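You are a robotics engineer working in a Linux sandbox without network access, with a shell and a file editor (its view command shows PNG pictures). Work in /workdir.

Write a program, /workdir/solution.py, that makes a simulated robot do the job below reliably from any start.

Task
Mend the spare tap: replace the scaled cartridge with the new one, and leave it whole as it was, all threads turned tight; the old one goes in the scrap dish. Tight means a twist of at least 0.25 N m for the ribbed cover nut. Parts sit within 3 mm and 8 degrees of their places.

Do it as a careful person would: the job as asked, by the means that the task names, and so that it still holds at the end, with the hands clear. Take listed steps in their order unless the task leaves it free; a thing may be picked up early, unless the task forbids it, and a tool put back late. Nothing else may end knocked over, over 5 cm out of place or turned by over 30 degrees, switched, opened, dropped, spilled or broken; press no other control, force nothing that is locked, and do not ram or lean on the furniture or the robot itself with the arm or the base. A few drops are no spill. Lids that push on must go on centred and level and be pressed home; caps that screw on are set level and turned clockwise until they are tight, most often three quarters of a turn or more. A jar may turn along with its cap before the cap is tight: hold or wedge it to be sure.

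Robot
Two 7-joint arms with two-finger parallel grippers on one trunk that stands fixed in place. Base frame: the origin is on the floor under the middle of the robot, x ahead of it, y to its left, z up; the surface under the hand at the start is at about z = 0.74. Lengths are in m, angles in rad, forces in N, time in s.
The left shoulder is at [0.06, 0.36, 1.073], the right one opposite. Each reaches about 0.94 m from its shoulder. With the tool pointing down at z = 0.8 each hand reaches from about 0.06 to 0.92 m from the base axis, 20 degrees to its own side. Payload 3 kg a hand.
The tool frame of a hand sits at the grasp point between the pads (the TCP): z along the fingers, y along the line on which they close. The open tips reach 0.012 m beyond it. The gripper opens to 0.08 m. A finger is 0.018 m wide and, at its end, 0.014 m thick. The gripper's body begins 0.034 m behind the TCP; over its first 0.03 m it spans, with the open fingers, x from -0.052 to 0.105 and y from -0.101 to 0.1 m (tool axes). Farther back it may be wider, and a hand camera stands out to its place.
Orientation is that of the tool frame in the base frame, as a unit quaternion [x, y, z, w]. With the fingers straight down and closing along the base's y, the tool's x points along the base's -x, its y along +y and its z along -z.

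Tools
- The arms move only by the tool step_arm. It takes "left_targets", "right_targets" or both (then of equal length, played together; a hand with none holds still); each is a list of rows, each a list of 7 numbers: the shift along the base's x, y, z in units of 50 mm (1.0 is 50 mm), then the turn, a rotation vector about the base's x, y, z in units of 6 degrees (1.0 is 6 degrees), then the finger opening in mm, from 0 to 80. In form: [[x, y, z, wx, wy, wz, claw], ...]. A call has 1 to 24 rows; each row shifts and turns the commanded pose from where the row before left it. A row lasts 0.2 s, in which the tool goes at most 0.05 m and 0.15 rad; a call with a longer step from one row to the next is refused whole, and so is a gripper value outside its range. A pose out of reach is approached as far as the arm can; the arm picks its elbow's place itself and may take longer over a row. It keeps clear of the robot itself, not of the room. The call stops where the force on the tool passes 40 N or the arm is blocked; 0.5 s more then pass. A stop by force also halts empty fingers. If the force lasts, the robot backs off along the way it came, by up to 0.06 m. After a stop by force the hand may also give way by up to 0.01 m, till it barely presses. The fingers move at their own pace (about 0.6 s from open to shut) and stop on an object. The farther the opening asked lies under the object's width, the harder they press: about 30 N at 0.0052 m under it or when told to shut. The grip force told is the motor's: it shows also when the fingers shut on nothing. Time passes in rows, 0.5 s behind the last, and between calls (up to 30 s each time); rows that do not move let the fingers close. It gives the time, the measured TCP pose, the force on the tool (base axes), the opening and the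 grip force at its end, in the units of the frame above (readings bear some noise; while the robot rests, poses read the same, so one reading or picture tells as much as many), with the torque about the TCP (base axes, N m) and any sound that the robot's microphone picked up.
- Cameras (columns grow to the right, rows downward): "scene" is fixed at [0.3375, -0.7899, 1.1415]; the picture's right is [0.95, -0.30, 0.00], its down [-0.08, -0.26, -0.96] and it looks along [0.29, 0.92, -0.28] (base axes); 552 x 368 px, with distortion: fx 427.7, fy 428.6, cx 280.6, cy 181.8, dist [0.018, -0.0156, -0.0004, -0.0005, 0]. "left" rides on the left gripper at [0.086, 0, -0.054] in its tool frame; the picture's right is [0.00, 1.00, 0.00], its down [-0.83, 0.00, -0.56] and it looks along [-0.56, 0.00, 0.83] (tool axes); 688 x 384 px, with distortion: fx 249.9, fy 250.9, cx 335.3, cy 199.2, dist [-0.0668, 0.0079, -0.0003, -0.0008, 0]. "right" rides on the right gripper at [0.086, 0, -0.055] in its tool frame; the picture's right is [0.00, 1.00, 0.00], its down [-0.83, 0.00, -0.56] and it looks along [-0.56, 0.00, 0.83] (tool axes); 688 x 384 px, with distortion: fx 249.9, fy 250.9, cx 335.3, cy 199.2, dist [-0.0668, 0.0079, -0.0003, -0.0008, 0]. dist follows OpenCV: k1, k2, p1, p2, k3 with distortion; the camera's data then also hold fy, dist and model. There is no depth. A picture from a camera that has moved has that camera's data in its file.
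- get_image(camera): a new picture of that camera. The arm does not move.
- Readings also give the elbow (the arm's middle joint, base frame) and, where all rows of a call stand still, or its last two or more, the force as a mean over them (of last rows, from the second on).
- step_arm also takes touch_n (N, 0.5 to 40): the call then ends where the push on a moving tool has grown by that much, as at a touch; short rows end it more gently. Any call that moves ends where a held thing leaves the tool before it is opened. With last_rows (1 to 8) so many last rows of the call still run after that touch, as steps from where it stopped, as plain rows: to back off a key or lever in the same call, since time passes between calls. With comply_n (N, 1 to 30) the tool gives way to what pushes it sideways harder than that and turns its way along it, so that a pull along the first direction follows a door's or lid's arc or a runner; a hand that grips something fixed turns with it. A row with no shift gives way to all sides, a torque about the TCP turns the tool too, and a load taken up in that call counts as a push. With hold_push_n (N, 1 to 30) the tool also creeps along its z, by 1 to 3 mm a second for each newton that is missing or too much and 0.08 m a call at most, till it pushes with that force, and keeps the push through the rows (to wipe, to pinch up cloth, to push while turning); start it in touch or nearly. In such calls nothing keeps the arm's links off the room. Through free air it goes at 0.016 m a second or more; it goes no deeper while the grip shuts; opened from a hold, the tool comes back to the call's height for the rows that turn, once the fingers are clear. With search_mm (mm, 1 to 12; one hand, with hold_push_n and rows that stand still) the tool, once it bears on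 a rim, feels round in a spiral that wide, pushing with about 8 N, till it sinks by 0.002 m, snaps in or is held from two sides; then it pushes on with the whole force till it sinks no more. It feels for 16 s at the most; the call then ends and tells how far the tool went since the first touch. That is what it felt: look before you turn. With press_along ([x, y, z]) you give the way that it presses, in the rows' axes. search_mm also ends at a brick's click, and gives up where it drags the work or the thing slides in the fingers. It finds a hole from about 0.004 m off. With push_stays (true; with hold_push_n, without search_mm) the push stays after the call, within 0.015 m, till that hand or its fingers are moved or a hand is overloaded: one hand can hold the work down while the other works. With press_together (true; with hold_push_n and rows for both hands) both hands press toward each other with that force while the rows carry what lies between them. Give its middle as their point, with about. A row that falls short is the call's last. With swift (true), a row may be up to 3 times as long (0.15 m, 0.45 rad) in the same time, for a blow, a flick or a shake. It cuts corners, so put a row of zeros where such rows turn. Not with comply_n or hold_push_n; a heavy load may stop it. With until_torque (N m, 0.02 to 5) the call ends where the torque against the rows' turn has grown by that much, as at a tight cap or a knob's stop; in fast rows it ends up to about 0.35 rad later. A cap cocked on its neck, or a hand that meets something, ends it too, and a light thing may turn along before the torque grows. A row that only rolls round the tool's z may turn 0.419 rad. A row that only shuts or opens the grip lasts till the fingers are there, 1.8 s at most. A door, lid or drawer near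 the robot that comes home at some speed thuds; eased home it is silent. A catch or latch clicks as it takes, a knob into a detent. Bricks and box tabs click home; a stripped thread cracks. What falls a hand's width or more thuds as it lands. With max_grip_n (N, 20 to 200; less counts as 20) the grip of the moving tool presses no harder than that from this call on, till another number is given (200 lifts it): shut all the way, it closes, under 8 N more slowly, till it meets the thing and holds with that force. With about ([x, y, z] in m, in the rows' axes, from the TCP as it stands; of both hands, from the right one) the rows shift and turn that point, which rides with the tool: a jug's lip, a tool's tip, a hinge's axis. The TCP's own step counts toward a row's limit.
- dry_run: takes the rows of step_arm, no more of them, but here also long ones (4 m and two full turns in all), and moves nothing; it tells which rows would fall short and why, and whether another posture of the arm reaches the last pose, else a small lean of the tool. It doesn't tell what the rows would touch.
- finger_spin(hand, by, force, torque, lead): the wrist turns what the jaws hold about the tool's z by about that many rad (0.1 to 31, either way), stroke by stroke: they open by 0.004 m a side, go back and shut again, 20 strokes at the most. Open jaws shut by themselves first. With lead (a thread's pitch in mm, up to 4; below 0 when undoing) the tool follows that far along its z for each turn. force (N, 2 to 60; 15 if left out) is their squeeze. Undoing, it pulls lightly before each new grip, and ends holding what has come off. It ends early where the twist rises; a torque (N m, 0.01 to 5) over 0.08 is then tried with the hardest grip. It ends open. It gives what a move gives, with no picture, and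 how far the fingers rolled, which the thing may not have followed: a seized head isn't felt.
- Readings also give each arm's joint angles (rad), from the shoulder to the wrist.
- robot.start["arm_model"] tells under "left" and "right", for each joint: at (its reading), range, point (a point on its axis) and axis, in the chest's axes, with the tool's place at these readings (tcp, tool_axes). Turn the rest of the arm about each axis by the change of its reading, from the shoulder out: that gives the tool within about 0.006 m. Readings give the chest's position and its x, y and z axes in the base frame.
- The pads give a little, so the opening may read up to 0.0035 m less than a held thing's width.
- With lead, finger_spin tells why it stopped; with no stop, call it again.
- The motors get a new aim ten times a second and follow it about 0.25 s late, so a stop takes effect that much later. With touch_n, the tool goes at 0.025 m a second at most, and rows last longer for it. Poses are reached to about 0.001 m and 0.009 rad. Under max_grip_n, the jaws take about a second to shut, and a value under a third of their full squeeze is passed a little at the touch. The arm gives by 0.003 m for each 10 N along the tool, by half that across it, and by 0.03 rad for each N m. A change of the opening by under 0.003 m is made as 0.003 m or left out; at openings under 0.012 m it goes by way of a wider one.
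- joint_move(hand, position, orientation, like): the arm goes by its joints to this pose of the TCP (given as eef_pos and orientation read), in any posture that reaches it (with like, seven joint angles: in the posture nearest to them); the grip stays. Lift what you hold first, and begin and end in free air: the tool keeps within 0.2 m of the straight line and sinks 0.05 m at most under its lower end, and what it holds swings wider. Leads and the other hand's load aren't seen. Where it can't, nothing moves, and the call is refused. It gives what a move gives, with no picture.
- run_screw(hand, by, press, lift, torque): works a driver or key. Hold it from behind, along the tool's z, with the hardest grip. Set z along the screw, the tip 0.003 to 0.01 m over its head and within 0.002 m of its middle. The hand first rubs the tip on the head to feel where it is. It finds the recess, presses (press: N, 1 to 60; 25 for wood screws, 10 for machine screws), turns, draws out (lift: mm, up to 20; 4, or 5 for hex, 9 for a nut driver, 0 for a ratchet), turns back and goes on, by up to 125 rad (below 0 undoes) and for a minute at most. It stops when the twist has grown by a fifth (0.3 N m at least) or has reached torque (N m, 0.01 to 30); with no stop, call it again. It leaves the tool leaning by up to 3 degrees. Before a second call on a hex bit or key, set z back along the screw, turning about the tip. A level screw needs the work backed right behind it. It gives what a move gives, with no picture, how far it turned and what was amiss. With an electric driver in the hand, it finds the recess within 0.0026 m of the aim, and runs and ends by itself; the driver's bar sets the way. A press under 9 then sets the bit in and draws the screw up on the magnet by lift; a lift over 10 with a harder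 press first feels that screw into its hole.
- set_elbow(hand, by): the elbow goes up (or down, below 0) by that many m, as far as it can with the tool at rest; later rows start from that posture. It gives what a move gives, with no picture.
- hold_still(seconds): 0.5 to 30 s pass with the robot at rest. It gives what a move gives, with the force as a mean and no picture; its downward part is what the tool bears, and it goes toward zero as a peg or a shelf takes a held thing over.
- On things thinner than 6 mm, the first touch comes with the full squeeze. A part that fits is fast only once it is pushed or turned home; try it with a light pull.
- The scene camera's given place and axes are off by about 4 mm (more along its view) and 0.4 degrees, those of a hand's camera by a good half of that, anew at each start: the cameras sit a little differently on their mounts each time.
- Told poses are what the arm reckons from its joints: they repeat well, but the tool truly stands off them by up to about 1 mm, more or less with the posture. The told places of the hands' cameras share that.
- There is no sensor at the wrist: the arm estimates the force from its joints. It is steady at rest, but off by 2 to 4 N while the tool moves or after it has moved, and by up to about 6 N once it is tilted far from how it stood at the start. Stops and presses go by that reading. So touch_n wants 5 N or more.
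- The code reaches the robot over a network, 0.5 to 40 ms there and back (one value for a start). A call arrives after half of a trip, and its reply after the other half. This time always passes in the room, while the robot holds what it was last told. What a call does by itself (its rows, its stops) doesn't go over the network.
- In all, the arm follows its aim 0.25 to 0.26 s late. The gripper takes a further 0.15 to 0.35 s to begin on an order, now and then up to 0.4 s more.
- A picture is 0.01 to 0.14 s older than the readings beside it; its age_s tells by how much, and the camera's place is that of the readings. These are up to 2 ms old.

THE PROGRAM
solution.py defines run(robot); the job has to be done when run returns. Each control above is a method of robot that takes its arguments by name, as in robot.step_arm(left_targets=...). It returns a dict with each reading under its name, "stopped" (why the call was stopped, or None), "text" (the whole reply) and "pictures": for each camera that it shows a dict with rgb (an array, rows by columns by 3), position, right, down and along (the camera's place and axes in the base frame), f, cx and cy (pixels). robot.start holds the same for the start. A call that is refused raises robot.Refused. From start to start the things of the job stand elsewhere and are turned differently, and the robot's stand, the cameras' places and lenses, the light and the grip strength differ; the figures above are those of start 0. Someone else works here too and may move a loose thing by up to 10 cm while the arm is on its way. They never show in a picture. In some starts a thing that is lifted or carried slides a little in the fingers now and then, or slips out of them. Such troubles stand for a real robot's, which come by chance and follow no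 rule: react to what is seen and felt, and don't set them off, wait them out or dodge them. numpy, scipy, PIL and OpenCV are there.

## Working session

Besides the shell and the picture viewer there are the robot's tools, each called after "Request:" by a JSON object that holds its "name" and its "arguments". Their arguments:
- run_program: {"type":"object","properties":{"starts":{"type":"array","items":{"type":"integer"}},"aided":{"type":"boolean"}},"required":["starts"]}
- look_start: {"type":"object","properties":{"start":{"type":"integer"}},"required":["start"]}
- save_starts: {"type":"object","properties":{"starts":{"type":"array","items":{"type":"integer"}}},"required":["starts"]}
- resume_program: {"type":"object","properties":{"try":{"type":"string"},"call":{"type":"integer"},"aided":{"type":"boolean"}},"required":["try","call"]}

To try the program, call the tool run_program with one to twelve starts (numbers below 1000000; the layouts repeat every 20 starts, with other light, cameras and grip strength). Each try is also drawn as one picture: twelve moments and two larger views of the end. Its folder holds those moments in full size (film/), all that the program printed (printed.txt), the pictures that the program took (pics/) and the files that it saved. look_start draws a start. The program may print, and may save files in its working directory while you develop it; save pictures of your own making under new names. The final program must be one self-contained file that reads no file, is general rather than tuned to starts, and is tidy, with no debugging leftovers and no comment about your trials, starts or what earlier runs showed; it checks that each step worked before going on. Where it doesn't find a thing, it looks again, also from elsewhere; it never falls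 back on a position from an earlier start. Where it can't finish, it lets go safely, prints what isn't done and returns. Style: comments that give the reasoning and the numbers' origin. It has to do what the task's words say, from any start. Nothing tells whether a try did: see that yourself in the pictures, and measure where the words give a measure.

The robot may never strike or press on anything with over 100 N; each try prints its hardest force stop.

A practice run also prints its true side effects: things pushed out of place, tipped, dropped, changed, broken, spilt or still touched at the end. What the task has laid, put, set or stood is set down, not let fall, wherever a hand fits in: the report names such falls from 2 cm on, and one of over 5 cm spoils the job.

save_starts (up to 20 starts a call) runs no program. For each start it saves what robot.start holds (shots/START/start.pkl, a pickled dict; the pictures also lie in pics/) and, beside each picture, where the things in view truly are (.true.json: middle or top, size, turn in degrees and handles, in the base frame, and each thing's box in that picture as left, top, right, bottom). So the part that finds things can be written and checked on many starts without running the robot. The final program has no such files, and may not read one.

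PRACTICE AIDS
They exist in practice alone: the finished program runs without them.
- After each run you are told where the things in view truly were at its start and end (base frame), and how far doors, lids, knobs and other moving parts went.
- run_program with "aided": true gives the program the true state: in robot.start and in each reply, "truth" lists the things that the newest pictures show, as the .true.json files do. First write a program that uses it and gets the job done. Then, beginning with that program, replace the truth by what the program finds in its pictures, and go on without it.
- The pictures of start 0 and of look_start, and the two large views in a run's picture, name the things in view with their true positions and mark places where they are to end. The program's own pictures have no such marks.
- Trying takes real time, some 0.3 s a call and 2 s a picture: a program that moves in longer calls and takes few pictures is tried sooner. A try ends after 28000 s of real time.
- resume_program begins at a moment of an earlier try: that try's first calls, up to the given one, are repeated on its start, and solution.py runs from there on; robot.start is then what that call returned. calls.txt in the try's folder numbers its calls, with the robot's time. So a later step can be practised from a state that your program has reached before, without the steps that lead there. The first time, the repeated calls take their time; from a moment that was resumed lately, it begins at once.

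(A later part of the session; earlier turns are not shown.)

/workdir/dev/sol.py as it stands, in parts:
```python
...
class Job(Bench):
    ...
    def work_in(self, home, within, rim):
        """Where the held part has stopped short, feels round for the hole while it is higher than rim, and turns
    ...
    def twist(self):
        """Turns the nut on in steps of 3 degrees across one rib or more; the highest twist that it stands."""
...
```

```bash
                 ('unscrew the cover nut', lambda: self.take_off(NUT), 6),
                 ('put the scaled cartridge in the dish', self.scrap_old, 10),
                 ('seat the new cartridge', self.seat_new, 14),
                 ('screw the cover nut tight', self.screw_nut_on, 14),
                 ('press the handle on', self.press_handle_on, 14)]
        try:
            while steps and self.persist(*steps[0][1:]):
                steps.pop(0)
        except GiveUp as reason:
            print(f'Stopped: {reason}.')
        self.persist(self.withdraw, 2)
        print('Not done: ' + '; '.join(name for name, _, _ in steps) + '.' if steps else 'The tap is mended.')


def run(robot):
    Job(robot).mend()
E
python - <<'E'
def sub(f,a,b):
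    s=open(f).read(); assert s.count(a)==1,(f,a,s.count(a)); open(f,'w').write(s.replace(a,b))
sub('/workdir/src/c_model.py',"def likely_places(views, model, count):","def likely_places(views, model):")
sub('/workdir/src/c_model.py',"key=lambda p: -value[tuple(p)])][:count]","key=lambda p: -value[tuple(p)])]")
f='/workdir/dev/debug.py'
s=open(f).read()
a=s.index("for _n in 'find inspect"); b=s.index("for _n in ('lower', 'grip')")
s=s[:a]+"""for _n in 'inspect survey pick set_down prepare take_off scrap_old seat_new screw_nut_on press_handle_on turn_over'.split(): _wrap(Job, _n)
for _n in 'feel plan_pick centre_on_nut candidates twist work_in'.split(): _wrap(Job, _n, True)
_fit = Model.fit
def fit(self, views, pose, spread, *a, **k):
    r = _fit(self, views, pose, spread, *a, **k)
    if self is HANDLE and spread == (0, 0, 0, 0, 0, 6): LOG('final handle', _f(r), _truth('handle'))
    return r
Model.fit = fit
"""+s[b:]
s=s.replace("for _n in ('lower', 'grip'): _wrap(Arm, _n, True)","for _n in ('lower', 'grip', 'turn'): _wrap(Arm, _n, True)")
s=s.replace("grasp=pl(job.grasp),","grasp=pl(job.grasp), parts={m.name: pl(q) for m, q in job.parts.items()},")
s=s.replace("""if isinstance(x, float): return '%.4f' % x""","""if isinstance(x, float): return '%.4g' % x""")
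open(f,'w').write(s)
E
./mk.sh && python - <<'E'
import sys; sys.path.insert(0,'/workdir/dev')
from off import *
for m in (NEW,NUT,HANDLE,DISH): print(m.name,m.top,len(m.outline),len(m.points),[(round(h*1000,1),round(Pose(t,(0,0,0)).lean)) for t,h,_ in m.rests])
b=Bench.__new__(Bench)
for m in (NEW,NUT,HANDLE):
  for t,h,_ in m.rests[1:]:
    pose=Pose(t,at(np.zeros(3),TABLE+h)-t@m.middle); lean=0 if pose.lean<135 else 90
    out=[]
    for merit,where,width in b.grasps(m,pose):
        c=clearance(tool(where),width+0.008,pose@m.outline)
        if c>=0.001:
            tl,miss=best_tilt(m,tool(where).inverse()@pose,lean)
            if miss<45: out.append((round(where[3]),round(where[4]),tl,round(miss),round(clearance(tool(where),width+0.02,np.zeros((0,3)))*1000)))
    print(m.name,round(pose.lean),out[:16])
E
```

```text
1390 solution.py
new cartridge 0.069 549 1393 [(np.float64(25.0), 0), (np.float64(17.5), 90)]
cover nut 0.029 703 2107 [(np.float64(14.5), 0), (np.float64(25.5), 90), (np.float64(14.5), 180)]
handle 0.0343 648 1943 [(np.float64(24.0), 0), (np.float64(13.0), 174), (np.float64(20.3), 90), (np.float64(20.3), 90)]
scrap dish 0.022 299 732 [(np.float64(11.0), 0)]
new cartridge 90 [(0, 15, -33, 42, 16), (0, 20, -33, 37, 16), (0, 25, -33, 32, 15), (0, 30, -33, 27, 15), (0, 35, -33, 22, 14), (0, 40, -33, 17, 14), (0, 45, -33, 12, 14), (0, 50, -33, 7, 11), (180, -30, 57, 3, 15), (180, -25, 57, 8, 15), (180, -20, 60, 10, 16), (180, -15, 60, 15, 16), (180, -10, 60, 20, 17), (180, -5, 60, 25, 18), (180, 0, 60, 30, 18), (180, 5, 60, 35, 18)]
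cover nut 90 [(0, 15, -33, 42, 24), (0, 20, -33, 37, 24), (0, 25, -33, 32, 23), (0, 30, -33, 27, 23), (0, 35, -33, 22, 22), (0, 40, -33, 17, 22), (0, 45, -33, 12, 22), (0, 50, -33, 7, 19), (0, 55, -33, 2, 13), (180, -30, 51, 9, 23), (180, -25, 51, 14, 23), (180, -20, 51, 19, 24), (180, -15, 54, 21, 24), (180, -10, 54, 26, 25), (180, -5, 57, 28, 26), (180, 0, 57, 33, 26)]
cover nut 180 [(180, -30, 57, 3, 13), (180, -25, 57, 8, 14), (180, -20, 60, 10, 14), (180, -15, 60, 15, 15), (180, -10, 60, 20, 15), (180, -5, 60, 25, 16), (180, 0, 60, 30, 17), (180, 5, 60, 35, 16), (180, 10, 60, 40, 15), (180, 15, -33, 42, 15), (180, 20, -33, 37, 14), (180, 25, -33, 32, 14), (180, 30, -33, 27, 13), (180, 35, -33, 22, 13), (180, 40, -33, 17, 13), (180, 45, -33, 12, 13)]
handle 174 [(90, -30, 54, 6, 25), (90, -25, 57, 8, 25), (90, -20, 57, 13, 26), (90, -15, 57, 18, 26), (90, -10, 60, 20, 27), (90, -5, 60, 25, 28), (90, 0, 60, 30, 28), (90, 5, 60, 35, 28), (90, 10, 60, 40, 27), (90, 15, -33, 42, 26), (90, 20, -33, 37, 26), (90, 25, -33, 32, 25), (90, 30, -33, 27, 25), (90, 35, -33, 22, 24), (90, 40, -33, 17, 24), (90, 45, -33, 12, 24)]
handle 90 [(-90, 15, -33, 42, 21), (-90, 20, -33, 37, 20), (-90, 25, -33, 32, 20), (-90, 30, -33, 27, 19), (-90, 35, -33, 22, 19), (-90, 40, -33, 17, 19), (-90, 45, -30, 15, 19), (-90, 50, -30, 10, 16), (90, -30, 48, 12, 19), (90, -25, 48, 17, 20), (90, -20, 48, 22, 20), (90, -15, 51, 24, 21), (90, -10, 51, 29, 21), (90, -5, 51, 34, 22), (90, 0, 51, 39, 23), (90, 5, 54, 41, 22)]
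handle 90 [(90, 15, -33, 42, 21), (90, 20, -33, 37, 20), (90, 25, -33, 32, 20), (90, 30, -33, 27, 19), (90, 35, -33, 22, 19), (90, 40, -33, 17, 19), (90, 45, -30, 15, 19), (90, 50, -30, 10, 16), (270, -30, 48, 12, 19), (270, -25, 48, 17, 20), (270, -20, 48, 22, 20), (270, -15, 51, 24, 21), (270, -10, 51, 29, 21), (270, -5, 51, 34, 22), (270, 0, 51, 39, 23), (270, 5, 54, 41, 22)]
```

```bash
cd /workdir && cat > dev/S <<'E'
#!/bin/bash
# summary of the newest runs of these starts
for s in "$@"; do d=$(ls -d /workdir/runs/*_start$s | tail -1)
echo "== $s $(tail -1 $d/log.txt | awk '{print $1"s",$9}') $(tail -1 $d/printed.txt | cut -c1-100)"
grep -E '!!|<< stopped|thud|crack|FAKE|turn_over\(' $d/log.txt | grep -v -E 'torque grew|it sank|!! (take_off|seat|screw|press|scrap|fetch|turn_over)' | sed 's/the force on the tool passed its limit at/LIMIT/; s/(the readings are from after.* \[/[/; s/; the commanded.* \[/ [/; s/  */ /g' | cut -c1-120 | head -${N:-10}
echo "   $(grep -E 'twist\(|work_in|final handle|feel\(' $d/log.txt | sed -E 's/.*twist.*-> /tw /; s/.*work_in.*-> /wi /; s/.*feel\((.).*-> /\1 /; s/.*final handle.*\] (y[-0-9.]+) .*(ag[-0-9.]+).* (y[-0-9.]+) t.*/H \1 \2 \3/' | awk '{if($1=="tw"||$1=="H")printf "%s; ",$0; else printf "%s %.1f; ",$1,$2*1000}')"
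done
E
chmod +x dev/S
```

```text
(no output)
```

Request:
{"name": "run_program", "arguments": {"starts": [43,48,49,52,53,54], "aided": true}}

```text
start 43: the program ran to its end; ended at 574 s after 311 calls; force stops 0; side effects: none; picture: runs/023_start43/film.png
truly, at the start (base frame, m): new cartridge middle [0.383, 0.121, 0.774], turned 32.0 degrees; ribbed cover nut middle [0.468, -0.076, 0.852], turned -90.0 degrees; tap handle middle [0.429, -0.076, 0.892], turned -90.0 degrees; scrap dish top [0.343, -0.226, 0.744], turned 101.0 degrees; filter housing middle [0.503, 0.219, 0.8], turned 90.0 degrees; leaflet middle [0.726, -0.048, 0.873], turned -77.0 degrees; filter housing middle [0.573, 0.309, 0.8], turned 90.0 degrees; filter housing middle [0.453, 0.309, 0.8], turned 90.0 degrees
truly, at the end (base frame, m): new cartridge middle [0.466, -0.076, 0.859], turned -90.0 degrees; ribbed cover nut middle [0.446, 0.066, 0.754], turned -27.0 degrees; tap handle middle [0.298, 0.006, 0.763], turned -80.0 degrees; scaled cartridge middle [0.339, -0.226, 0.778], turned -125.0 degrees; scrap dish top [0.343, -0.226, 0.744], turned 101.0 degrees; scrap dish middle [0.343, -0.226, 0.751], turned -79.0 degrees; swan-neck spout middle [0.3, 0.286, 0.833], turned -90.0 degrees; leaflet middle [0.726, -0.048, 0.873], turned -77.0 degrees; vent stopper middle [0.328, 0.384, 0.764], turned -90.0 degrees; flow knob middle [0.328, 0.479, 0.75], turned 90.0 degrees; filter housing middle [0.453, 0.309, 0.8], turned 90.0 degrees; inlet elbow middle [0.336, 0.336, 0.769], turned -90.0 degrees; sealing ring middle [0.328, 0.616, 0.758], turned 90.0 degrees; fitting stand middle [0.328, 0.334, 0.752], turned -90.0 degrees; filter housing middle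 [0.503, 0.22, 0.8], turned 89.0 degrees; sealing ring middle [0.328, 0.704, 0.758], turned 90.0 degrees
Not done: screw the cover nut tight; press the handle on.

start 48: the program ran to its end; ended at 306 s after 152 calls; force stops 0; side effects: none; picture: runs/023_start48/film.png
truly, at the start (base frame, m): new cartridge middle [0.306, 0.135, 0.774], turned -70.0 degrees; ribbed cover nut middle [0.468, 0.024, 0.852], turned -90.0 degrees; tap handle middle [0.429, 0.024, 0.892], turned -90.0 degrees; scrap dish top [0.321, -0.018, 0.744], turned 74.0 degrees; filter housing middle [0.503, 0.319, 0.8], turned 90.0 degrees; filter housing middle [0.453, 0.409, 0.8], turned 90.0 degrees; filter housing middle [0.573, 0.409, 0.8], turned 90.0 degrees; swan-neck spout middle [0.3, 0.386, 0.833], turned -90.0 degrees; leaflet middle [0.736, 0.095, 0.873], turned -76.0 degrees; inlet elbow middle [0.336, 0.436, 0.769], turned -90.0 degrees
truly, at the end (base frame, m): new cartridge middle [0.306, 0.135, 0.774], turned -70.0 degrees; ribbed cover nut middle [0.466, 0.026, 0.865], turned -141.0 degrees; tap handle middle [0.396, 0.205, 0.763], turned -100.0 degrees; scaled cartridge middle [0.466, 0.024, 0.859], turned -88.0 degrees; scrap dish top [0.321, -0.018, 0.744], turned 74.0 degrees; red tea towel middle [0.478, -0.564, 0.763], its own corners [[0.444, -0.48, 0.741], [0.385, -0.569, 0.742], [0.445, -0.685, 0.754], [0.613, -0.484, 0.741]], 19% lying open
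Not done: put the scaled cartridge in the dish; seat the new cartridge; screw the cover nut tight; press the handle on.

start 49: the program ran to its end; ended at 688 s after 371 calls; force stops 0; side effects: none; picture: runs/023_start49/film.png
truly, at the start (base frame, m): new cartridge middle [0.328, 0.042, 0.774], turned 45.0 degrees; ribbed cover nut middle [0.468, 0.074, 0.852], turned -90.0 degrees; tap handle middle [0.429, 0.074, 0.892], turned -90.0 degrees; scrap dish top [0.374, -0.077, 0.744], turned 106.0 degrees; filter housing middle [0.503, 0.369, 0.8], turned 90.0 degrees; leaflet middle [0.723, 0.145, 0.873], turned -74.0 degrees; scrap dish middle [0.374, -0.077, 0.751], turned -74.0 degrees; filter housing middle [0.453, 0.459, 0.8], turned 90.0 degrees; filter housing middle [0.573, 0.459, 0.8], turned 90.0 degrees; swan-neck spout middle [0.3, 0.436, 0.833], turned -90.0 degrees
truly, at the end (base frame, m): ribbed cover nut middle [0.468, 0.074, 0.852], turned 157.0 degrees; tap handle middle [0.428, 0.073, 0.892], turned -89.0 degrees; scaled cartridge middle [0.371, -0.075, 0.778], turned -130.0 degrees; scrap dish top [0.374, -0.077, 0.744], turned 106.0 degrees; swan-neck spout middle [0.3, 0.436, 0.833], turned -90.0 degrees; filter housing middle [0.453, 0.459, 0.8], turned 90.0 degrees; inlet elbow middle [0.336, 0.486, 0.769], turned -90.0 degrees; filter housing middle [0.503, 0.369, 0.8], turned 90.0 degrees; fitting stand middle [0.328, 0.484, 0.752], turned -90.0 degrees; red tea towel middle [0.478, -0.514, 0.763], its own corners [[0.444, -0.43, 0.741], [0.386, -0.519, 0.742], [0.445, -0.635, 0.754], [0.613, -0.434, 0.741]], 19% lying open; filter housing middle [0.573, 0.459, 0.8], turned 90.0 degrees; flow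 knob middle [0.328, 0.629, 0.75], turned 90.0 degrees
The tap is mended.

start 52: the program ran to its end; ended at 636 s after 349 calls; force stops 0; side effects: none; picture: runs/023_start52/film.png
truly, at the start (base frame, m): new cartridge middle [0.576, 0.117, 0.774], turned 125.0 degrees; ribbed cover nut middle [0.518, -0.076, 0.852], turned -90.0 degrees; tap handle middle [0.479, -0.076, 0.892], turned -90.0 degrees; scrap dish top [0.418, 0.053, 0.744], turned -91.0 degrees; filter housing middle [0.623, 0.309, 0.8], turned 90.0 degrees; filter housing middle [0.553, 0.219, 0.8], turned 90.0 degrees; filter housing middle [0.503, 0.309, 0.8], turned 90.0 degrees; swan-neck spout middle [0.35, 0.286, 0.833], turned -90.0 degrees; inlet elbow middle [0.386, 0.336, 0.769], turned -90.0 degrees; fitting stand middle [0.378, 0.334, 0.752], turned -90.0 degrees; leaflet middle [0.805, -0.027, 0.873], turned -81.0 degrees; leaflet middle [0.797, 0.564, 0.873], turned -90.0 degrees
truly, at the end (base frame, m): ribbed cover nut middle [0.518, -0.076, 0.852], turned 154.0 degrees; tap handle middle [0.478, -0.076, 0.889], turned -91.0 degrees; scaled cartridge middle [0.417, 0.053, 0.778], turned -86.0 degrees; scrap dish top [0.418, 0.053, 0.744], turned -91.0 degrees; swan-neck spout middle [0.35, 0.286, 0.833], turned -90.0 degrees; flow knob middle [0.378, 0.479, 0.75], turned 90.0 degrees; sealing ring middle [0.378, 0.616, 0.758], turned 90.0 degrees; inlet elbow middle [0.386, 0.336, 0.769], turned -90.0 degrees; filter housing middle [0.503, 0.309, 0.8], turned 90.0 degrees; fitting stand middle [0.378, 0.334, 0.752], turned -90.0 degrees; sealing ring middle [0.378, 0.704, 0.758], turned 90.0 degrees; ring rest middle [0.378, 0.704, 0.748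], turned -90.0 degrees
Not done: press the handle on.

start 53: the program ran to its end; ended at 674 s after 362 calls; force stops 0; side effects: none; picture: runs/023_start53/film.png
truly, at the start (base frame, m): new cartridge middle [0.534, 0.207, 0.774], turned 178.0 degrees; ribbed cover nut middle [0.468, 0.024, 0.852], turned -90.0 degrees; tap handle middle [0.429, 0.024, 0.892], turned -90.0 degrees; scrap dish top [0.391, -0.122, 0.744], turned 56.0 degrees; filter housing middle [0.503, 0.319, 0.8], turned 90.0 degrees; filter housing middle [0.573, 0.409, 0.8], turned 90.0 degrees; leaflet middle [0.747, 0.116, 0.873], turned -81.0 degrees; filter housing middle [0.453, 0.409, 0.8], turned 90.0 degrees
truly, at the end (base frame, m): ribbed cover nut middle [0.468, 0.024, 0.852], turned -144.0 degrees; tap handle middle [0.429, 0.023, 0.889], turned -88.0 degrees; scaled cartridge middle [0.39, -0.12, 0.778], turned -131.0 degrees; scrap dish top [0.391, -0.122, 0.744], turned 56.0 degrees; swan-neck spout middle [0.3, 0.386, 0.833], turned -90.0 degrees; filter housing middle [0.453, 0.409, 0.8], turned 90.0 degrees; filter housing middle [0.503, 0.319, 0.8], turned 90.0 degrees; filter housing middle [0.573, 0.409, 0.8], turned 90.0 degrees; red tea towel middle [0.478, -0.564, 0.763], its own corners [[0.444, -0.48, 0.741], [0.386, -0.569, 0.742], [0.445, -0.685, 0.754], [0.613, -0.484, 0.741]], 19% lying open
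Not done: press the handle on.

start 54: the program ran to its end; ended at 409 s after 219 calls; force stops 0; side effects: none; picture: runs/023_start54/film.png
truly, at the start (base frame, m): new cartridge middle [0.334, -0.126, 0.774], turned 129.0 degrees; ribbed cover nut middle [0.518, -0.126, 0.852], turned -90.0 degrees; tap handle middle [0.479, -0.126, 0.892], turned -90.0 degrees; scrap dish top [0.398, -0.237, 0.744], turned 101.0 degrees; filter housing middle [0.553, 0.169, 0.8], turned 90.0 degrees; swan-neck spout middle [0.35, 0.236, 0.833], turned -90.0 degrees
truly, at the end (base frame, m): new cartridge middle [0.334, -0.126, 0.774], turned 129.0 degrees; ribbed cover nut middle [0.581, 0.04, 0.754], turned 5.0 degrees; tap handle middle [0.367, 0.0, 0.763], turned -87.0 degrees; scaled cartridge middle [0.396, -0.24, 0.778], turned -40.0 degrees; scrap dish top [0.398, -0.237, 0.744], turned 101.0 degrees; sealing ring middle [0.378, 0.566, 0.758], turned 90.0 degrees; flow knob middle [0.378, 0.429, 0.75], turned 90.0 degrees; swan-neck spout middle [0.35, 0.236, 0.833], turned -90.0 degrees; vent stopper middle [0.378, 0.334, 0.764], turned -90.0 degrees; sealing ring middle [0.378, 0.654, 0.758], turned 90.0 degrees; inlet elbow middle [0.386, 0.286, 0.769], turned -90.0 degrees; ring rest middle [0.378, 0.654, 0.748], turned -90.0 degrees; filter housing middle [0.503, 0.259, 0.8], turned 90.0 degrees
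Stopped: the scaled cartridge is nowhere to be seen.
Not done: put the scaled cartridge in the dish; seat the new cartridge; screw the cover nut tight; press the handle on.
```

```bash
cd /workdir && ls && wc -l src/*.py && cat src/a_head.py src/b_view.py
```

```text
__pycache__
dev
mk.sh
pics
runs
shots
solution.py
src
src_v1
start0
v
   48 src/a_head.py
  168 src/b_view.py
  214 src/c_model.py
   58 src/d_map.py
  172 src/e_arm.py
  346 src/f_bench.py
  305 src/g_job.py
 1311 total
import copy
import functools
import itertools

import cv2
import numpy as np
from scipy import ndimage
from scipy.optimize import least_squares
from scipy.spatial import cKDTree
from scipy.spatial.transform import Rotation

TABLE = 0.740
UP = np.array([0.0, 0.0, 1.0])
DOWN = np.diag([-1.0, 1.0, -1.0])
CAMERA = np.array([0.086, 0.0, -0.054])
COLOURS = ('wood', 'blue', 'red', 'pale', 'chrome', 'dull', 'brass', 'brown', 'beige')
DOT_GAP = 0.008
DOTS_Z = 0.9036
PITCH = 0.002


def rot(axis, degrees):
    """Rotation matrix (or a stack of them) about x, y or z."""
    angle = np.radians(np.asarray(degrees, float))
    vector = angle[..., None] * np.eye(3)['xyz'.index(axis)]
    return Rotation.from_rotvec(vector).as_matrix()


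def heading(vector):
    return float(np.degrees(np.arctan2(vector[1], vector[0])))


def flat(degrees):
    """Level unit vector with this heading."""
    return np.array([np.cos(np.radians(degrees)), np.sin(np.radians(degrees)), 0.0])


def wrap(degrees, period=360.0):
    return (degrees + period / 2) % period - period / 2


def at(point, z):
    return np.array([point[0], point[1], z])


def ramp(value, low, high):
    return np.clip((value - low) / (high - low), 0, 1)


class Camera:
    """What is learnt about a hand camera: how it sits on its mount, and how it shows the wood."""

    def __init__(self):
        self.mount = np.zeros(6)
        self.wood = None


class View:
    def __init__(self, picture, camera, hand, opening, holding=False):
        self.picture, self.camera = picture, camera
        self.hand, self.holding = hand, holding
        log = np.log(cv2.GaussianBlur(picture['rgb'].astype(np.float32), (0, 0), 0.6) + 4)
        chroma = np.dstack([log[..., 0] - log[..., 1], log[..., 2] - log[..., 1], log.mean(2)])
        if camera.wood is None:
            camera.wood = wood_colour(chroma)
        self.a, self.b, self.light = np.moveaxis(chroma - camera.wood, 2, 0)
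        self.clear = np.ones(self.a.shape, np.uint8)
        self.clear[-10:] = 0
        for side in (-1, 1):
            gap = opening / 2
            corners = [(x, side * (gap + y), z) for x in (-0.0105, 0.0105)
                       for y, z in ((0, 0.013), (0.016, 0.013), (0, -0.012), (0.006, -0.03), (0.04, -0.036))]
            outline = self.project(hand @ corners)[0]
            cv2.fillConvexPoly(self.clear, cv2.convexHull(outline.astype(np.int32)), 0)

    def evidence(self):
        """For each of COLOURS: +1 where the picture shows it, -1 where it speaks against it."""
        a, b = self.a, self.b
        wood = (1 - ramp(abs(b), 0.10, 0.24)) * (1 - ramp(abs(a), 0.10, 0.25))
        blue, red = ramp(b - a, 0.65, 1.15), ramp(a, 0.28, 0.55)
        pale = ramp(b, 0.08, 0.28) * (1 - blue) * (1 - red)
        size = int(0.06 * self.picture['f'] / max(self.place()[0][2] - TABLE, 0.1)) | 1
        wide = cv2.morphologyEx(np.maximum(pale, blue), cv2.MORPH_OPEN, np.ones((size, size), np.uint8))
        wide *= not self.holding
        dark = cv2.morphologyEx(self.light, cv2.MORPH_BLACKHAT, np.ones((size, size), np.uint8))
        brass = ramp(-b, 0.10, 0.28)
        brown = ramp(a + 0.25 * dark, 0.15, 0.32) * (1 - ramp(a, 0.4, 0.6)) * (1 - pale)
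        beige = ramp(b, 0.04, 0.14) * (1 - blue) * (1 - red)
        layers = dict(wood=2 * wood - 1, blue=blue - wood - 0.3 * red, red=red - wood, pale=2 * pale - 1,
                      chrome=np.minimum(2 * pale - 1, 1 - wide), brass=2 * brass - 1, brown=2 * brown - 1,
                      beige=np.minimum(2 * beige - 1, 1 - wide), dull=np.minimum(2 * pale - 1, 1 - wide))
        return np.array([layers[name] * self.clear for name in COLOURS], np.float32)

    def shows(self, colour):
        return self.evidence[COLOURS.index(colour)]

    def without(self, points):
        """This view with the things at these points (1 cm apart at most) blanked: they no longer count as a part."""
        pixels, inside = self.project(points)
        radii = 0.008 * self.picture['f'] / np.linalg.norm(points - self.place()[0], axis=1)
        unexplained = np.ones(self.a.shape, np.float32)
        for (u, v), radius in zip(pixels[inside], radii[inside]):
            cv2.circle(unexplained, (int(u), int(v)), int(radius) + 1, 0, -1)
        view = copy.copy(self)
        view.evidence = np.minimum(self.evidence, unexplained)
        return view

    def place(self, mount=None):
        mount = self.camera.mount if mount is None else mount
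        p = self.picture
        axes = np.array([p['right'], p['down'], p['along']])
        return np.array(p['position']) + mount[:3] @ axes, Rotation.from_rotvec(mount[3:]).as_matrix() @ axes

    def project(self, points, mount=None):
        """Pixels of base-frame points, and which of them fall inside the picture."""
        p = self.picture
        origin, axes = self.place(mount)
        local = (points - origin) @ axes.T
        depth = np.maximum(local[..., 2], 1e-3)
        x, y = local[..., 0] / depth, local[..., 1] / depth
        k1, k2, p1, p2, k3 = p['dist']
        r2 = np.minimum(x * x + y * y, 5.0)
        gain = 1 + r2 * (k1 + r2 * (k2 + r2 * k3))
        u = p['cx'] + p['f'] * (x * gain + 2 * p1 * x * y + p2 * (r2 + 2 * x * x))
        v = p['cy'] + p['fy'] * (y * gain + 2 * p2 * x * y + p1 * (r2 + 2 * y * y))
        rows, columns = self.a.shape
        inside = (r2 < 5.0) & (u >= 0) & (v >= 0) & (u < columns - 1) & (v < rows - 1)
        return np.stack([u, v], -1), inside

    def sample(self, image, points):
        """Values of an image at a 2-d array of points, and whether the camera sees them past the fingers."""
        pixels, inside = self.project(points)
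        pixels = np.where(inside[..., None], pixels, -5).astype(np.float32)
        seen = cv2.remap(self.clear, pixels, None, cv2.INTER_NEAREST) > 0
        return cv2.remap(image, pixels, None, cv2.INTER_LINEAR), seen


def wood_colour(chroma):
    """The commonest yellowish-brown colour in a picture of the bench."""
    colours = chroma[::4, ::4].reshape(-1, 3)
    wood = np.median(colours[(colours[:, 1] < -0.25) & (colours[:, 0] > 0) & (colours[:, 0] < 0.7)], 0)
    for _ in range(5):
        wood = np.median(colours[np.hypot(*(colours - wood)[:, :2].T) < 0.12], 0)
    return wood


def level_grid(centre, reach, step):
    ticks = np.arange(-reach, reach + step / 2, step)
    x, y = np.meshgrid(ticks, ticks, indexing='ij')
    return centre + np.dstack([x, y, 0 * x])


def dot_pairs(view, centre, reach, count=1):
    """Red and blue dots side by side in the level plane through centre: [(strength, red, blue)]."""
    step = 0.001 if reach > 0.06 else 0.0004
    grid = level_grid(centre, reach, step)
    colour, seen = view.sample(np.dstack([view.a, view.b]), grid)

    def blur(image, size):
        return cv2.GaussianBlur(image, (0, 0), size / step)

    def shifted(image, offset):
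        return cv2.warpAffine(image, np.float32([[1, 0, -offset[1] / step], [0, 1, -offset[0] / step]]),
                              image.shape[::-1])

    a, b = blur(colour[..., 0], 0.0008), blur(colour[..., 1], 0.0008)
    disc = cv2.getStructuringElement(cv2.MORPH_ELLIPSE, (int(0.010 / step) | 1,) * 2)
    red = cv2.morphologyEx(a + 0.4 * b, cv2.MORPH_TOPHAT, disc) * seen
    blue = cv2.morphologyEx(b + 0.2 * a, cv2.MORPH_TOPHAT, disc) * seen
    grey = blur(((b > 0.15) & (b < 0.8) & (a < 0.05)).astype(np.float32), 0.008)
    offsets = [flat(angle) * DOT_GAP / 2 for angle in range(0, 360, 15)]
    scores = np.array([np.minimum(shifted(red - blue, o), shifted(blue - red, -o)) for o in offsets])
    best = scores.max(0) * ramp(grey, 0.3, 0.6)
    pairs = []
    for _ in range(count):
        cell = np.unravel_index(best.argmax(), best.shape)
        if best[cell] < 0.06:
            break
        dots = []
        for image, sign in ((red, 1), (blue, -1)):
            dot = grid[cell] + sign * offsets[scores[:, cell[0], cell[1]].argmax()]
            for _ in range(3):
                near = np.linalg.norm(grid - dot, axis=2) < 0.0037
                weight = np.maximum(image[near] - 0.4 * image[near].max(), 1e-9)
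                dot = weight @ grid[near] / weight.sum()
            dots.append(dot)
        pairs.append((float(best[cell]), *dots))
        best[np.linalg.norm(grid - grid[cell], axis=2) < 0.015] = 0
    return pairs


def sightings(views, near):
    """The pixels of the two dots in each view that shows them near this point."""
    found = [(view, dot_pairs(view, near, 0.02)) for view in views]
    return [(view, view.project(np.array(pairs[0][1:]))[0]) for view, pairs in found if pairs]


def solve_dots(seen, near, camera=None):
    """The dots' middle, the lever's heading and the misfit (pixels). With camera, its mount is solved for as well."""
    first = dot_pairs(seen[0][0], near, 0.02)[0]

    def misfit(x):
        half = flat(x[3] - 90) * DOT_GAP / 2
        mount = x[4:] if camera else None
        off = [(view.project(np.array([x[:3] + half, x[:3] - half]), mount)[0] - pixels).ravel() / 0.5
               for view, pixels in seen]
        trust = [x[4:7] / 0.0025, x[7:] / 0.005, [(x[2] - near[2]) / 0.0005]] if camera else [[(x[2] - near[2]) / 0.01]]
        return np.concatenate(off + trust)

    extra = 6 if camera else 0
    start = np.r_[(first[1] + first[2]) / 2, heading(first[1] - first[2]) + 90, np.zeros(extra)]
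    result = least_squares(misfit, start, loss='soft_l1', x_scale=np.r_[[1e-3] * 3, 1, [2e-3] * extra])
    if camera:
        camera.mount = result.x[4:]
    return result.x[:3], result.x[3], float(np.median(abs(result.fun[:4 * len(seen)]))) * 0.5
```

```bash
cd /workdir && cat src/c_model.py src/d_map.py
```

```text
def lathe(profile, step):
    """Samples (point, normal, area, colour) of a turned shape; profile: (radius, height, colour up to here) in mm."""
    samples = []
    for (r0, z0, _), (r1, z1, colour) in zip(profile, profile[1:]):
        length = np.hypot(r1 - r0, z1 - z0)
        rings = max(1, round(length / step))
        for share in (np.arange(rings) + 0.5) / rings:
            r, z = r0 + share * (r1 - r0), z0 + share * (z1 - z0)
            count = max(6, round(2 * np.pi * r / step))
            for angle in (np.arange(count) + share * rings / 2) * 360 / count:
                out = flat(angle)
                samples.append((r * out + z * UP, ((z1 - z0) * out - (r1 - r0) * UP) / length,
                                2 * np.pi * r / count * length / rings, colour))
    return samples


def brick(middle, size, colour, step, pitch=0.0):
    """Samples of a box (mm) whose x axis rises by pitch degrees."""
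    samples, turn = [], rot('y', -pitch)
    for axis, sign in itertools.product(range(3), (-1, 1)):
        counts = [1 if k == axis else max(2, round(size[k] / step)) for k in range(3)]
        for cell in itertools.product(*map(range, counts)):
            point = ((np.array(cell) + 0.5) / counts - 0.5) * size
            point[axis] = sign * size[axis] / 2
            samples.append((middle + turn @ point, sign * turn[:, axis],
                            np.prod(size) / size[axis] / np.prod(counts), colour))
    return samples


class Pose:
    def __init__(self, axes, origin):
        self.axes, self.origin = np.array(axes, float), np.array(origin, float)

    def __matmul__(self, other):
        if isinstance(other, Pose):
            return Pose(self.axes @ other.axes, self @ other.origin)
        return np.asarray(other) @ self.axes.T + self.origin

    def inverse(self):
        return Pose(self.axes.T, -self.origin @ self.axes)

    def shifted(self, shift):
        return Pose(self.axes, self.origin + shift)

    @property
    def lean(self):
        return float(np.degrees(np.arccos(np.clip(self.axes[2, 2], -1, 1))))

    @property
    def yaw(self):
        return heading(self.axes[:, 0])


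class Model:
    def __init__(self, name, samples, middle, colour, rests, enough, cores=(), seat=0, hold=(0, 0), waist=(0, 0)):
        points, normals, areas, colours = zip(*[sample for sample in samples if sample[3]])
        self.name, self.colour, self.enough = name, colour, enough
        self.points, self.normals, self.areas = np.float32(points) / 1000, np.float32(normals), np.float32(areas)
        self.colours = np.array([COLOURS.index(c) for c in colours])
        self.middle, self.cores = np.array(middle) / 1000, np.reshape(cores, (-1, 3)) / 1000
        self.seat, self.hold, self.waist = seat / 1000, np.array(hold) / 1000, np.array(waist) / 1000
        skin = outline(samples)
        self.outline = skin[::3]
        self.top = skin[np.hypot(skin[:, 0], skin[:, 1]) < 0.02, 2].max()
        self.rests = [(turn, ((self.middle - skin) @ turn[2]).max(), headings) for turn, headings in rests]

    def match(self, views, axes, origins, every=1):
        """How well a stack of poses explains the views: per pose and sample, the evidence and its weight."""
        points, normals, colours = self.points[::every], self.normals[::every], self.colours[::every]
        axes, origins = np.float32(axes), np.float32(origins)
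        world = points @ axes.transpose(0, 2, 1) + origins[:, None]
        up = axes[:, 2, :]
        mirror = colours == COLOURS.index('chrome')
        gained = weights = 0
        for view in views:
            eye = np.float32(view.place()[0])
            sight = np.einsum('pji,pj->pi', axes, eye - origins)[:, None] - points
            distance = np.sqrt(np.einsum('psi,psi->ps', sight, sight))
            sight /= distance[..., None]
            facing = np.einsum('psi,si->ps', sight, normals)
            weight = self.areas[::every] * every * np.maximum(facing, 0) * (distance.mean() / distance) ** 2
            if mirror.any():
                rise = 2 * facing * (up @ normals.T) - np.einsum('psi,pi->ps', sight, up)
                weight *= np.where(mirror, ramp(rise, -0.05, 0.25), 1)
            for core in self.cores:
                weight *= ~passes_through(points, sight, *core)
            pixels, inside = view.project(world)
            pixels = np.where(inside[..., None], pixels, 1).astype(np.float32)
            weight *= inside * (cv2.remap(view.clear, pixels, None, cv2.INTER_NEAREST) > 0)
            pixels[..., 1] += colours * view.a.shape[0]
            layers = view.evidence.reshape(-1, view.a.shape[1])
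            gained = gained + weight * cv2.remap(layers, pixels, None, cv2.INTER_LINEAR)
            weights = weights + weight
        return gained / len(views), weights / len(views)

    def fit(self, views, pose, spread, frame=np.eye(3), rounds=9, every=1, stiffness=0.0):
        """Cross-entropy search round pose; spread: three shifts (mm) and turns (degrees) along frame's axes."""
        random = np.random.default_rng(0)
        spread = np.array(spread, float)
        mean, width = np.zeros(6), spread.copy()

        def poses(steps):
            axes = Rotation.from_rotvec(np.radians(steps[:, 3:]) @ frame.T).as_matrix() @ pose.axes
            return axes, pose @ self.middle + steps[:, :3] @ frame.T / 1000 - axes @ self.middle

        for _ in range(rounds):
            steps = mean + width * random.standard_normal((16 * np.count_nonzero(spread), 6))
            steps[0] = mean
            score = self.match(views, *poses(steps), every)[0].sum(1)
            score -= stiffness * ((steps / np.maximum(spread, 1e-9)) ** 2).sum(1)
            best = steps[np.argsort(-score)[:len(steps) // 6]]
            width = 0.3 * width + 0.7 * np.sqrt(best.var(0) + 0.5 * (best.mean(0) - mean) ** 2)
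            mean = best.mean(0)
        axes, origins = poses(mean[None])
        return self.rate(views, Pose(axes[0], origins[0]))

    def rate(self, views, pose):
        """Notes on pose the area that it explains (mm2) and the share of each colour that agrees (-1 to 1)."""
        gained, weights = (x[0] for x in self.match(views, pose.axes[None], pose.origin[None]))
        pose.explains = float(gained.sum())
        pose.shares = {COLOURS[c]: round(float(gained[self.colours == c].sum() / weights[self.colours == c].sum()), 2)
                       for c in np.unique(self.colours) if weights[self.colours == c].sum() > 10}
        pose.agrees = float(np.mean(list(pose.shares.values()) or [-1]))
        return pose

    def resting(self, views, place, floor):
        """The best pose of the part at rest near place, for each way that it can lie; the likeliest first."""
        found = []
        for turn, height, headings in self.rests:
            shifts = level_grid(np.zeros(3), 0.012, 0.006).reshape(-1, 3)
            axes = np.repeat(rot('z', np.arange(headings) * 360 / headings) @ turn, len(shifts), 0)
            origins = at(place, floor + height) + np.tile(shifts, (headings, 1)) - axes @ self.middle
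            best = self.match(views, axes, origins, 5)[0].sum(1).argmax()
            swing = 200 / headings if headings > 1 else 0
            found.append(self.fit(views, Pose(axes[best], origins[best]), (5, 5, 0, 0, 0, swing), rounds=6, every=3))
        return sorted(found, key=lambda pose: -pose.explains)


def passes_through(points, sight, radius, low, high):
    """Whether rays from points along sight enter an upright cylinder round the z axis."""
    across = np.maximum(sight[..., 0] ** 2 + sight[..., 1] ** 2, 1e-9)
    nearest = -(points[:, 0] * sight[..., 0] + points[:, 1] * sight[..., 1]) / across
    half = np.sqrt(np.maximum(nearest ** 2 - (points[:, 0] ** 2 + points[:, 1] ** 2 - radius ** 2) / across, 0))
    climb = np.where(abs(sight[..., 2]) < 1e-6, 1e-6, sight[..., 2])
    first, second = (low - points[:, 2]) / climb, (high - points[:, 2]) / climb
    enters = np.maximum(np.maximum(nearest - half, np.minimum(first, second)), 0)
    return np.minimum(nearest + half, np.maximum(first, second)) - enters > 0.0005


def cartridge_model(name, body, collar, enough):
    profile = [(0, 0, None), (17.5, 0, None), (17.5, 3, None), (17.5, 37, body), (16.5, 38, body), (12, 38, body),
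               (12, 49, collar), (5, 49, collar)]
    return Model(name, lathe(profile, 2.2) + brick((0, 0, 59), (9, 9, 20), 'brass', 1.8), (0, 0, 25), body,
                 [(np.eye(3), 1), (rot('y', 90), 12)], enough,
                 cores=[(17.4, 0, 37.5), (11.9, 37, 48.9), (4.4, 48, 68.9)], seat=84.5, hold=(63, 9), waist=(25, 35))


def dish_model():
    top = [((x, y, 22), UP, 12.25, 'red') for x in np.arange(-52.5, 53, 3.5) for y in np.arange(-40.25, 41, 3.5)
           if np.hypot(max(abs(x) - 43, 0), max(abs(y) - 30.5, 0)) < 11]
    box = brick((0, 0, 11), (108, 83, 22), None, 3)
    model = Model('scrap dish', top + box, (0, 0, 11), 'red', [(np.eye(3), 18)], (0.6, 2500))
    model.outline = outline([sample for sample in box if sample[1][2] == 0])[::3]
    return model


def outline(samples):
    return np.array([sample[0] for sample in samples]) / 1000


NEW = cartridge_model('new cartridge', 'blue', 'pale', (0.28, 300))
OLD = cartridge_model('scaled cartridge', 'brown', 'beige', (0.15, 150))
DISH = dish_model()
NUT = Model('cover nut', lathe([(0, 0, None), (25.5, 0, 'dull'), (25.5, 22, 'chrome'), (23, 29, 'chrome'),
                                (12.5, 29, 'dull'), (0, 29, 'wood')], 2.0), (0, 0, 14.5), 'dull',
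            [(np.eye(3), 1), (rot('y', 90), 12), (rot('y', 180), 1)], (0.3, 400), seat=97, hold=(25, 51), waist=(13, 51))
HANDLE = Model('handle', lathe([(0, 0, None), (22, 0, 'chrome'), (22, 29, 'chrome'), (20, 31, 'chrome'),
                                (10, 33.6, 'chrome'), (0, 34.4, 'chrome')], 2.5)
               + brick((60, 0, 35), (83, 21, 8), 'chrome', 2.5, 10), (15, 0, 24), 'dull',
               [(turn, 24) for turn in (np.eye(3), rot('y', -6) @ rot('x', 180), rot('y', 6.5) @ rot('x', 90),
                                        rot('y', 6.5) @ rot('x', -90))],
               (0.4, 800), seat=129, hold=(19, 44), waist=(8, 44))


def key_scores(views, pose, turns):
    """For turns of the new cartridge about its axis: how much a lug there stands out of the body's outline."""
    lug = np.array([(x, y, z) for x in (0.0187, 0.0199) for y in (-0.0015, 0, 0.0015)
                    for z in np.linspace(0.015, 0.031, 6)])
    scores = np.zeros(len(turns))
    for view, (k, turn) in itertools.product(views, enumerate(turns)):
        points = lug @ rot('z', turn).T
        sight = pose.inverse() @ view.place()[0] - points
        sight = (sight / np.linalg.norm(sight, axis=1)[:, None])[None]
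        proud = ~(passes_through(points, sight, 0.0181, 0, 0.038) | passes_through(points, -sight, 0.0181, 0, 0.038))
        beside = np.array([points @ rot('z', side).T for side in (0, -20, 20)])
        blue, seen = view.sample(np.clip(view.b - view.a, 0, 1.5), pose @ beside)
        scores[k] += ((blue[0] - blue[1:].max(0)) * seen.all(0) * proud).sum() / len(lug)
    return scores


def likely_places(views, model):
    """Peaks of the part's main colour that the views agree on, 2 cm above the bench."""
    step = 0.005
    grid = level_grid(np.array([0.5, 0.0, TABLE + 0.02]), 0.5, step)
    layers = []
    for view in views:
        value, seen = view.sample(np.maximum(view.shows(model.colour), 0), grid)
        layers.append(np.ma.masked_array(cv2.GaussianBlur(value, (0, 0), 0.012 / step), ~seen))
    layers = np.ma.array(layers)
    value = (np.ma.median(layers, 0) + layers.min(0)).filled(0) / 2 * (layers.count(0) >= min(2, len(views)))
    peaks = np.argwhere((value == ndimage.maximum_filter(value, 7)) & (value > 0.08))
    return [grid[tuple(p)] for p in sorted(peaks, key=lambda p: -value[tuple(p)])]


CELL = 0.01


def carve(views):
    """What stands on the bench (points 1 cm apart) and the bench's own cells."""
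    xs, ys, zs = np.arange(0.1, 1.0, CELL), np.arange(-0.6, 0.6, CELL), np.arange(TABLE + 0.003, 1.02, CELL)
    cells = np.stack(np.meshgrid(xs, ys, zs, indexing='ij'), -1)
    free, looks = np.zeros(cells.shape[:3], bool), np.zeros(cells.shape[:3], int)
    for view in views:
        wood = (np.maximum(view.shows('wood'), view.shows('red')) > 0).astype(np.uint8)
        wood = cv2.erode(cv2.morphologyEx(wood, cv2.MORPH_CLOSE, np.ones((2, 2))), np.ones((5, 5))).astype(np.float32)
        value, seen = view.sample(wood, cells.reshape(len(xs) * len(ys), -1, 3))
        free |= (value > 0.5).reshape(free.shape)
        looks += seen.reshape(free.shape)
    patches, _ = ndimage.label(ndimage.binary_opening(free[..., 0], iterations=2))
    bare = patches == np.bincount(patches.ravel())[1:].argmax() + 1
    bench = np.zeros(bare.shape, np.uint8)
    corners = cv2.boxPoints(cv2.minAreaRect(np.argwhere(bare)[:, ::-1].astype(np.float32)))
    cv2.fillConvexPoly(bench, np.round(corners).astype(np.int32), 1)
    bench = ndimage.binary_erosion(bench, iterations=2)
    layers = np.logical_and.accumulate(~free & (looks >= 1) & bench[..., None], axis=2).sum(2)
    closed = ndimage.grey_closing(layers, 5)
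    solid = np.arange(len(zs)) < np.where(closed > 13, closed, layers)[..., None]
    skin = solid & ~ndimage.binary_erosion(solid)
    return cells[skin], cells[..., 0, :][bench]


BLOCK = outline(brick((0, 0, 15), (100, 120, 30), None, 7))
TAP = outline(lathe([(27, 30, None), (24, 115, None), (0, 115, None)], 7)
              + brick((0, 88, 70), (24, 130, 36), None, 6) + brick((0, 135, 56), (22, 22, 16), None, 6)
              + brick((0, 70, 3), (24, 22, 6), None, 6) + brick((0, -70, 3), (24, 22, 6), None, 6))

BODY = np.array([[(-21, -102, -110), (21, 102, -34)],
                 [(-53, -18, -80), (-20, 18, -43)],
                 [(72, -18, -82), (96, 18, -47)],
                 [(90, -18, -82), (107, 18, -58)],
                 [(20, -8, -97), (80, 8, -65)],
                 [(-45, -90, -160), (45, 45, -108)],
                 [(-70, -70, -300), (70, 70, -150)]]) / 1000


def clearance(pose, opening, obstacles, load=None):
    """The least gap between the hand (with what it carries) and the bench or the obstacles, up to 4 cm."""
    gap = opening / 2
    finger = np.array([[(-0.0095, gap, -0.012), (0.0095, gap + 0.014, 0.012)],
                       [(-0.013, gap + 0.002, -0.034), (0.013, gap + 0.028, -0.012)]])
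    boxes = np.concatenate([finger, finger * (1, -1, 1), BODY] + ([] if load is None else [[load]]))
    middles, halves = boxes.mean(1), abs(boxes[:, 1] - boxes[:, 0]) / 2
    gaps = (pose @ middles)[:, 2] - halves @ abs(pose.axes[2]) - TABLE + 0.004
    local = pose.inverse() @ obstacles
    local = local[(abs(local[:, :2]) < 0.15).all(1) & (local[:, 2] < 0.11)]
    if len(local):
        outside = abs(local[:, None] - middles) - halves
        gaps = np.minimum(gaps, (np.linalg.norm(np.maximum(outside, 0), axis=2) + np.minimum(outside.max(2), 0)).min(0))
    gaps[:4] += 0.005
    return min(float(gaps.min()), 0.04)
```

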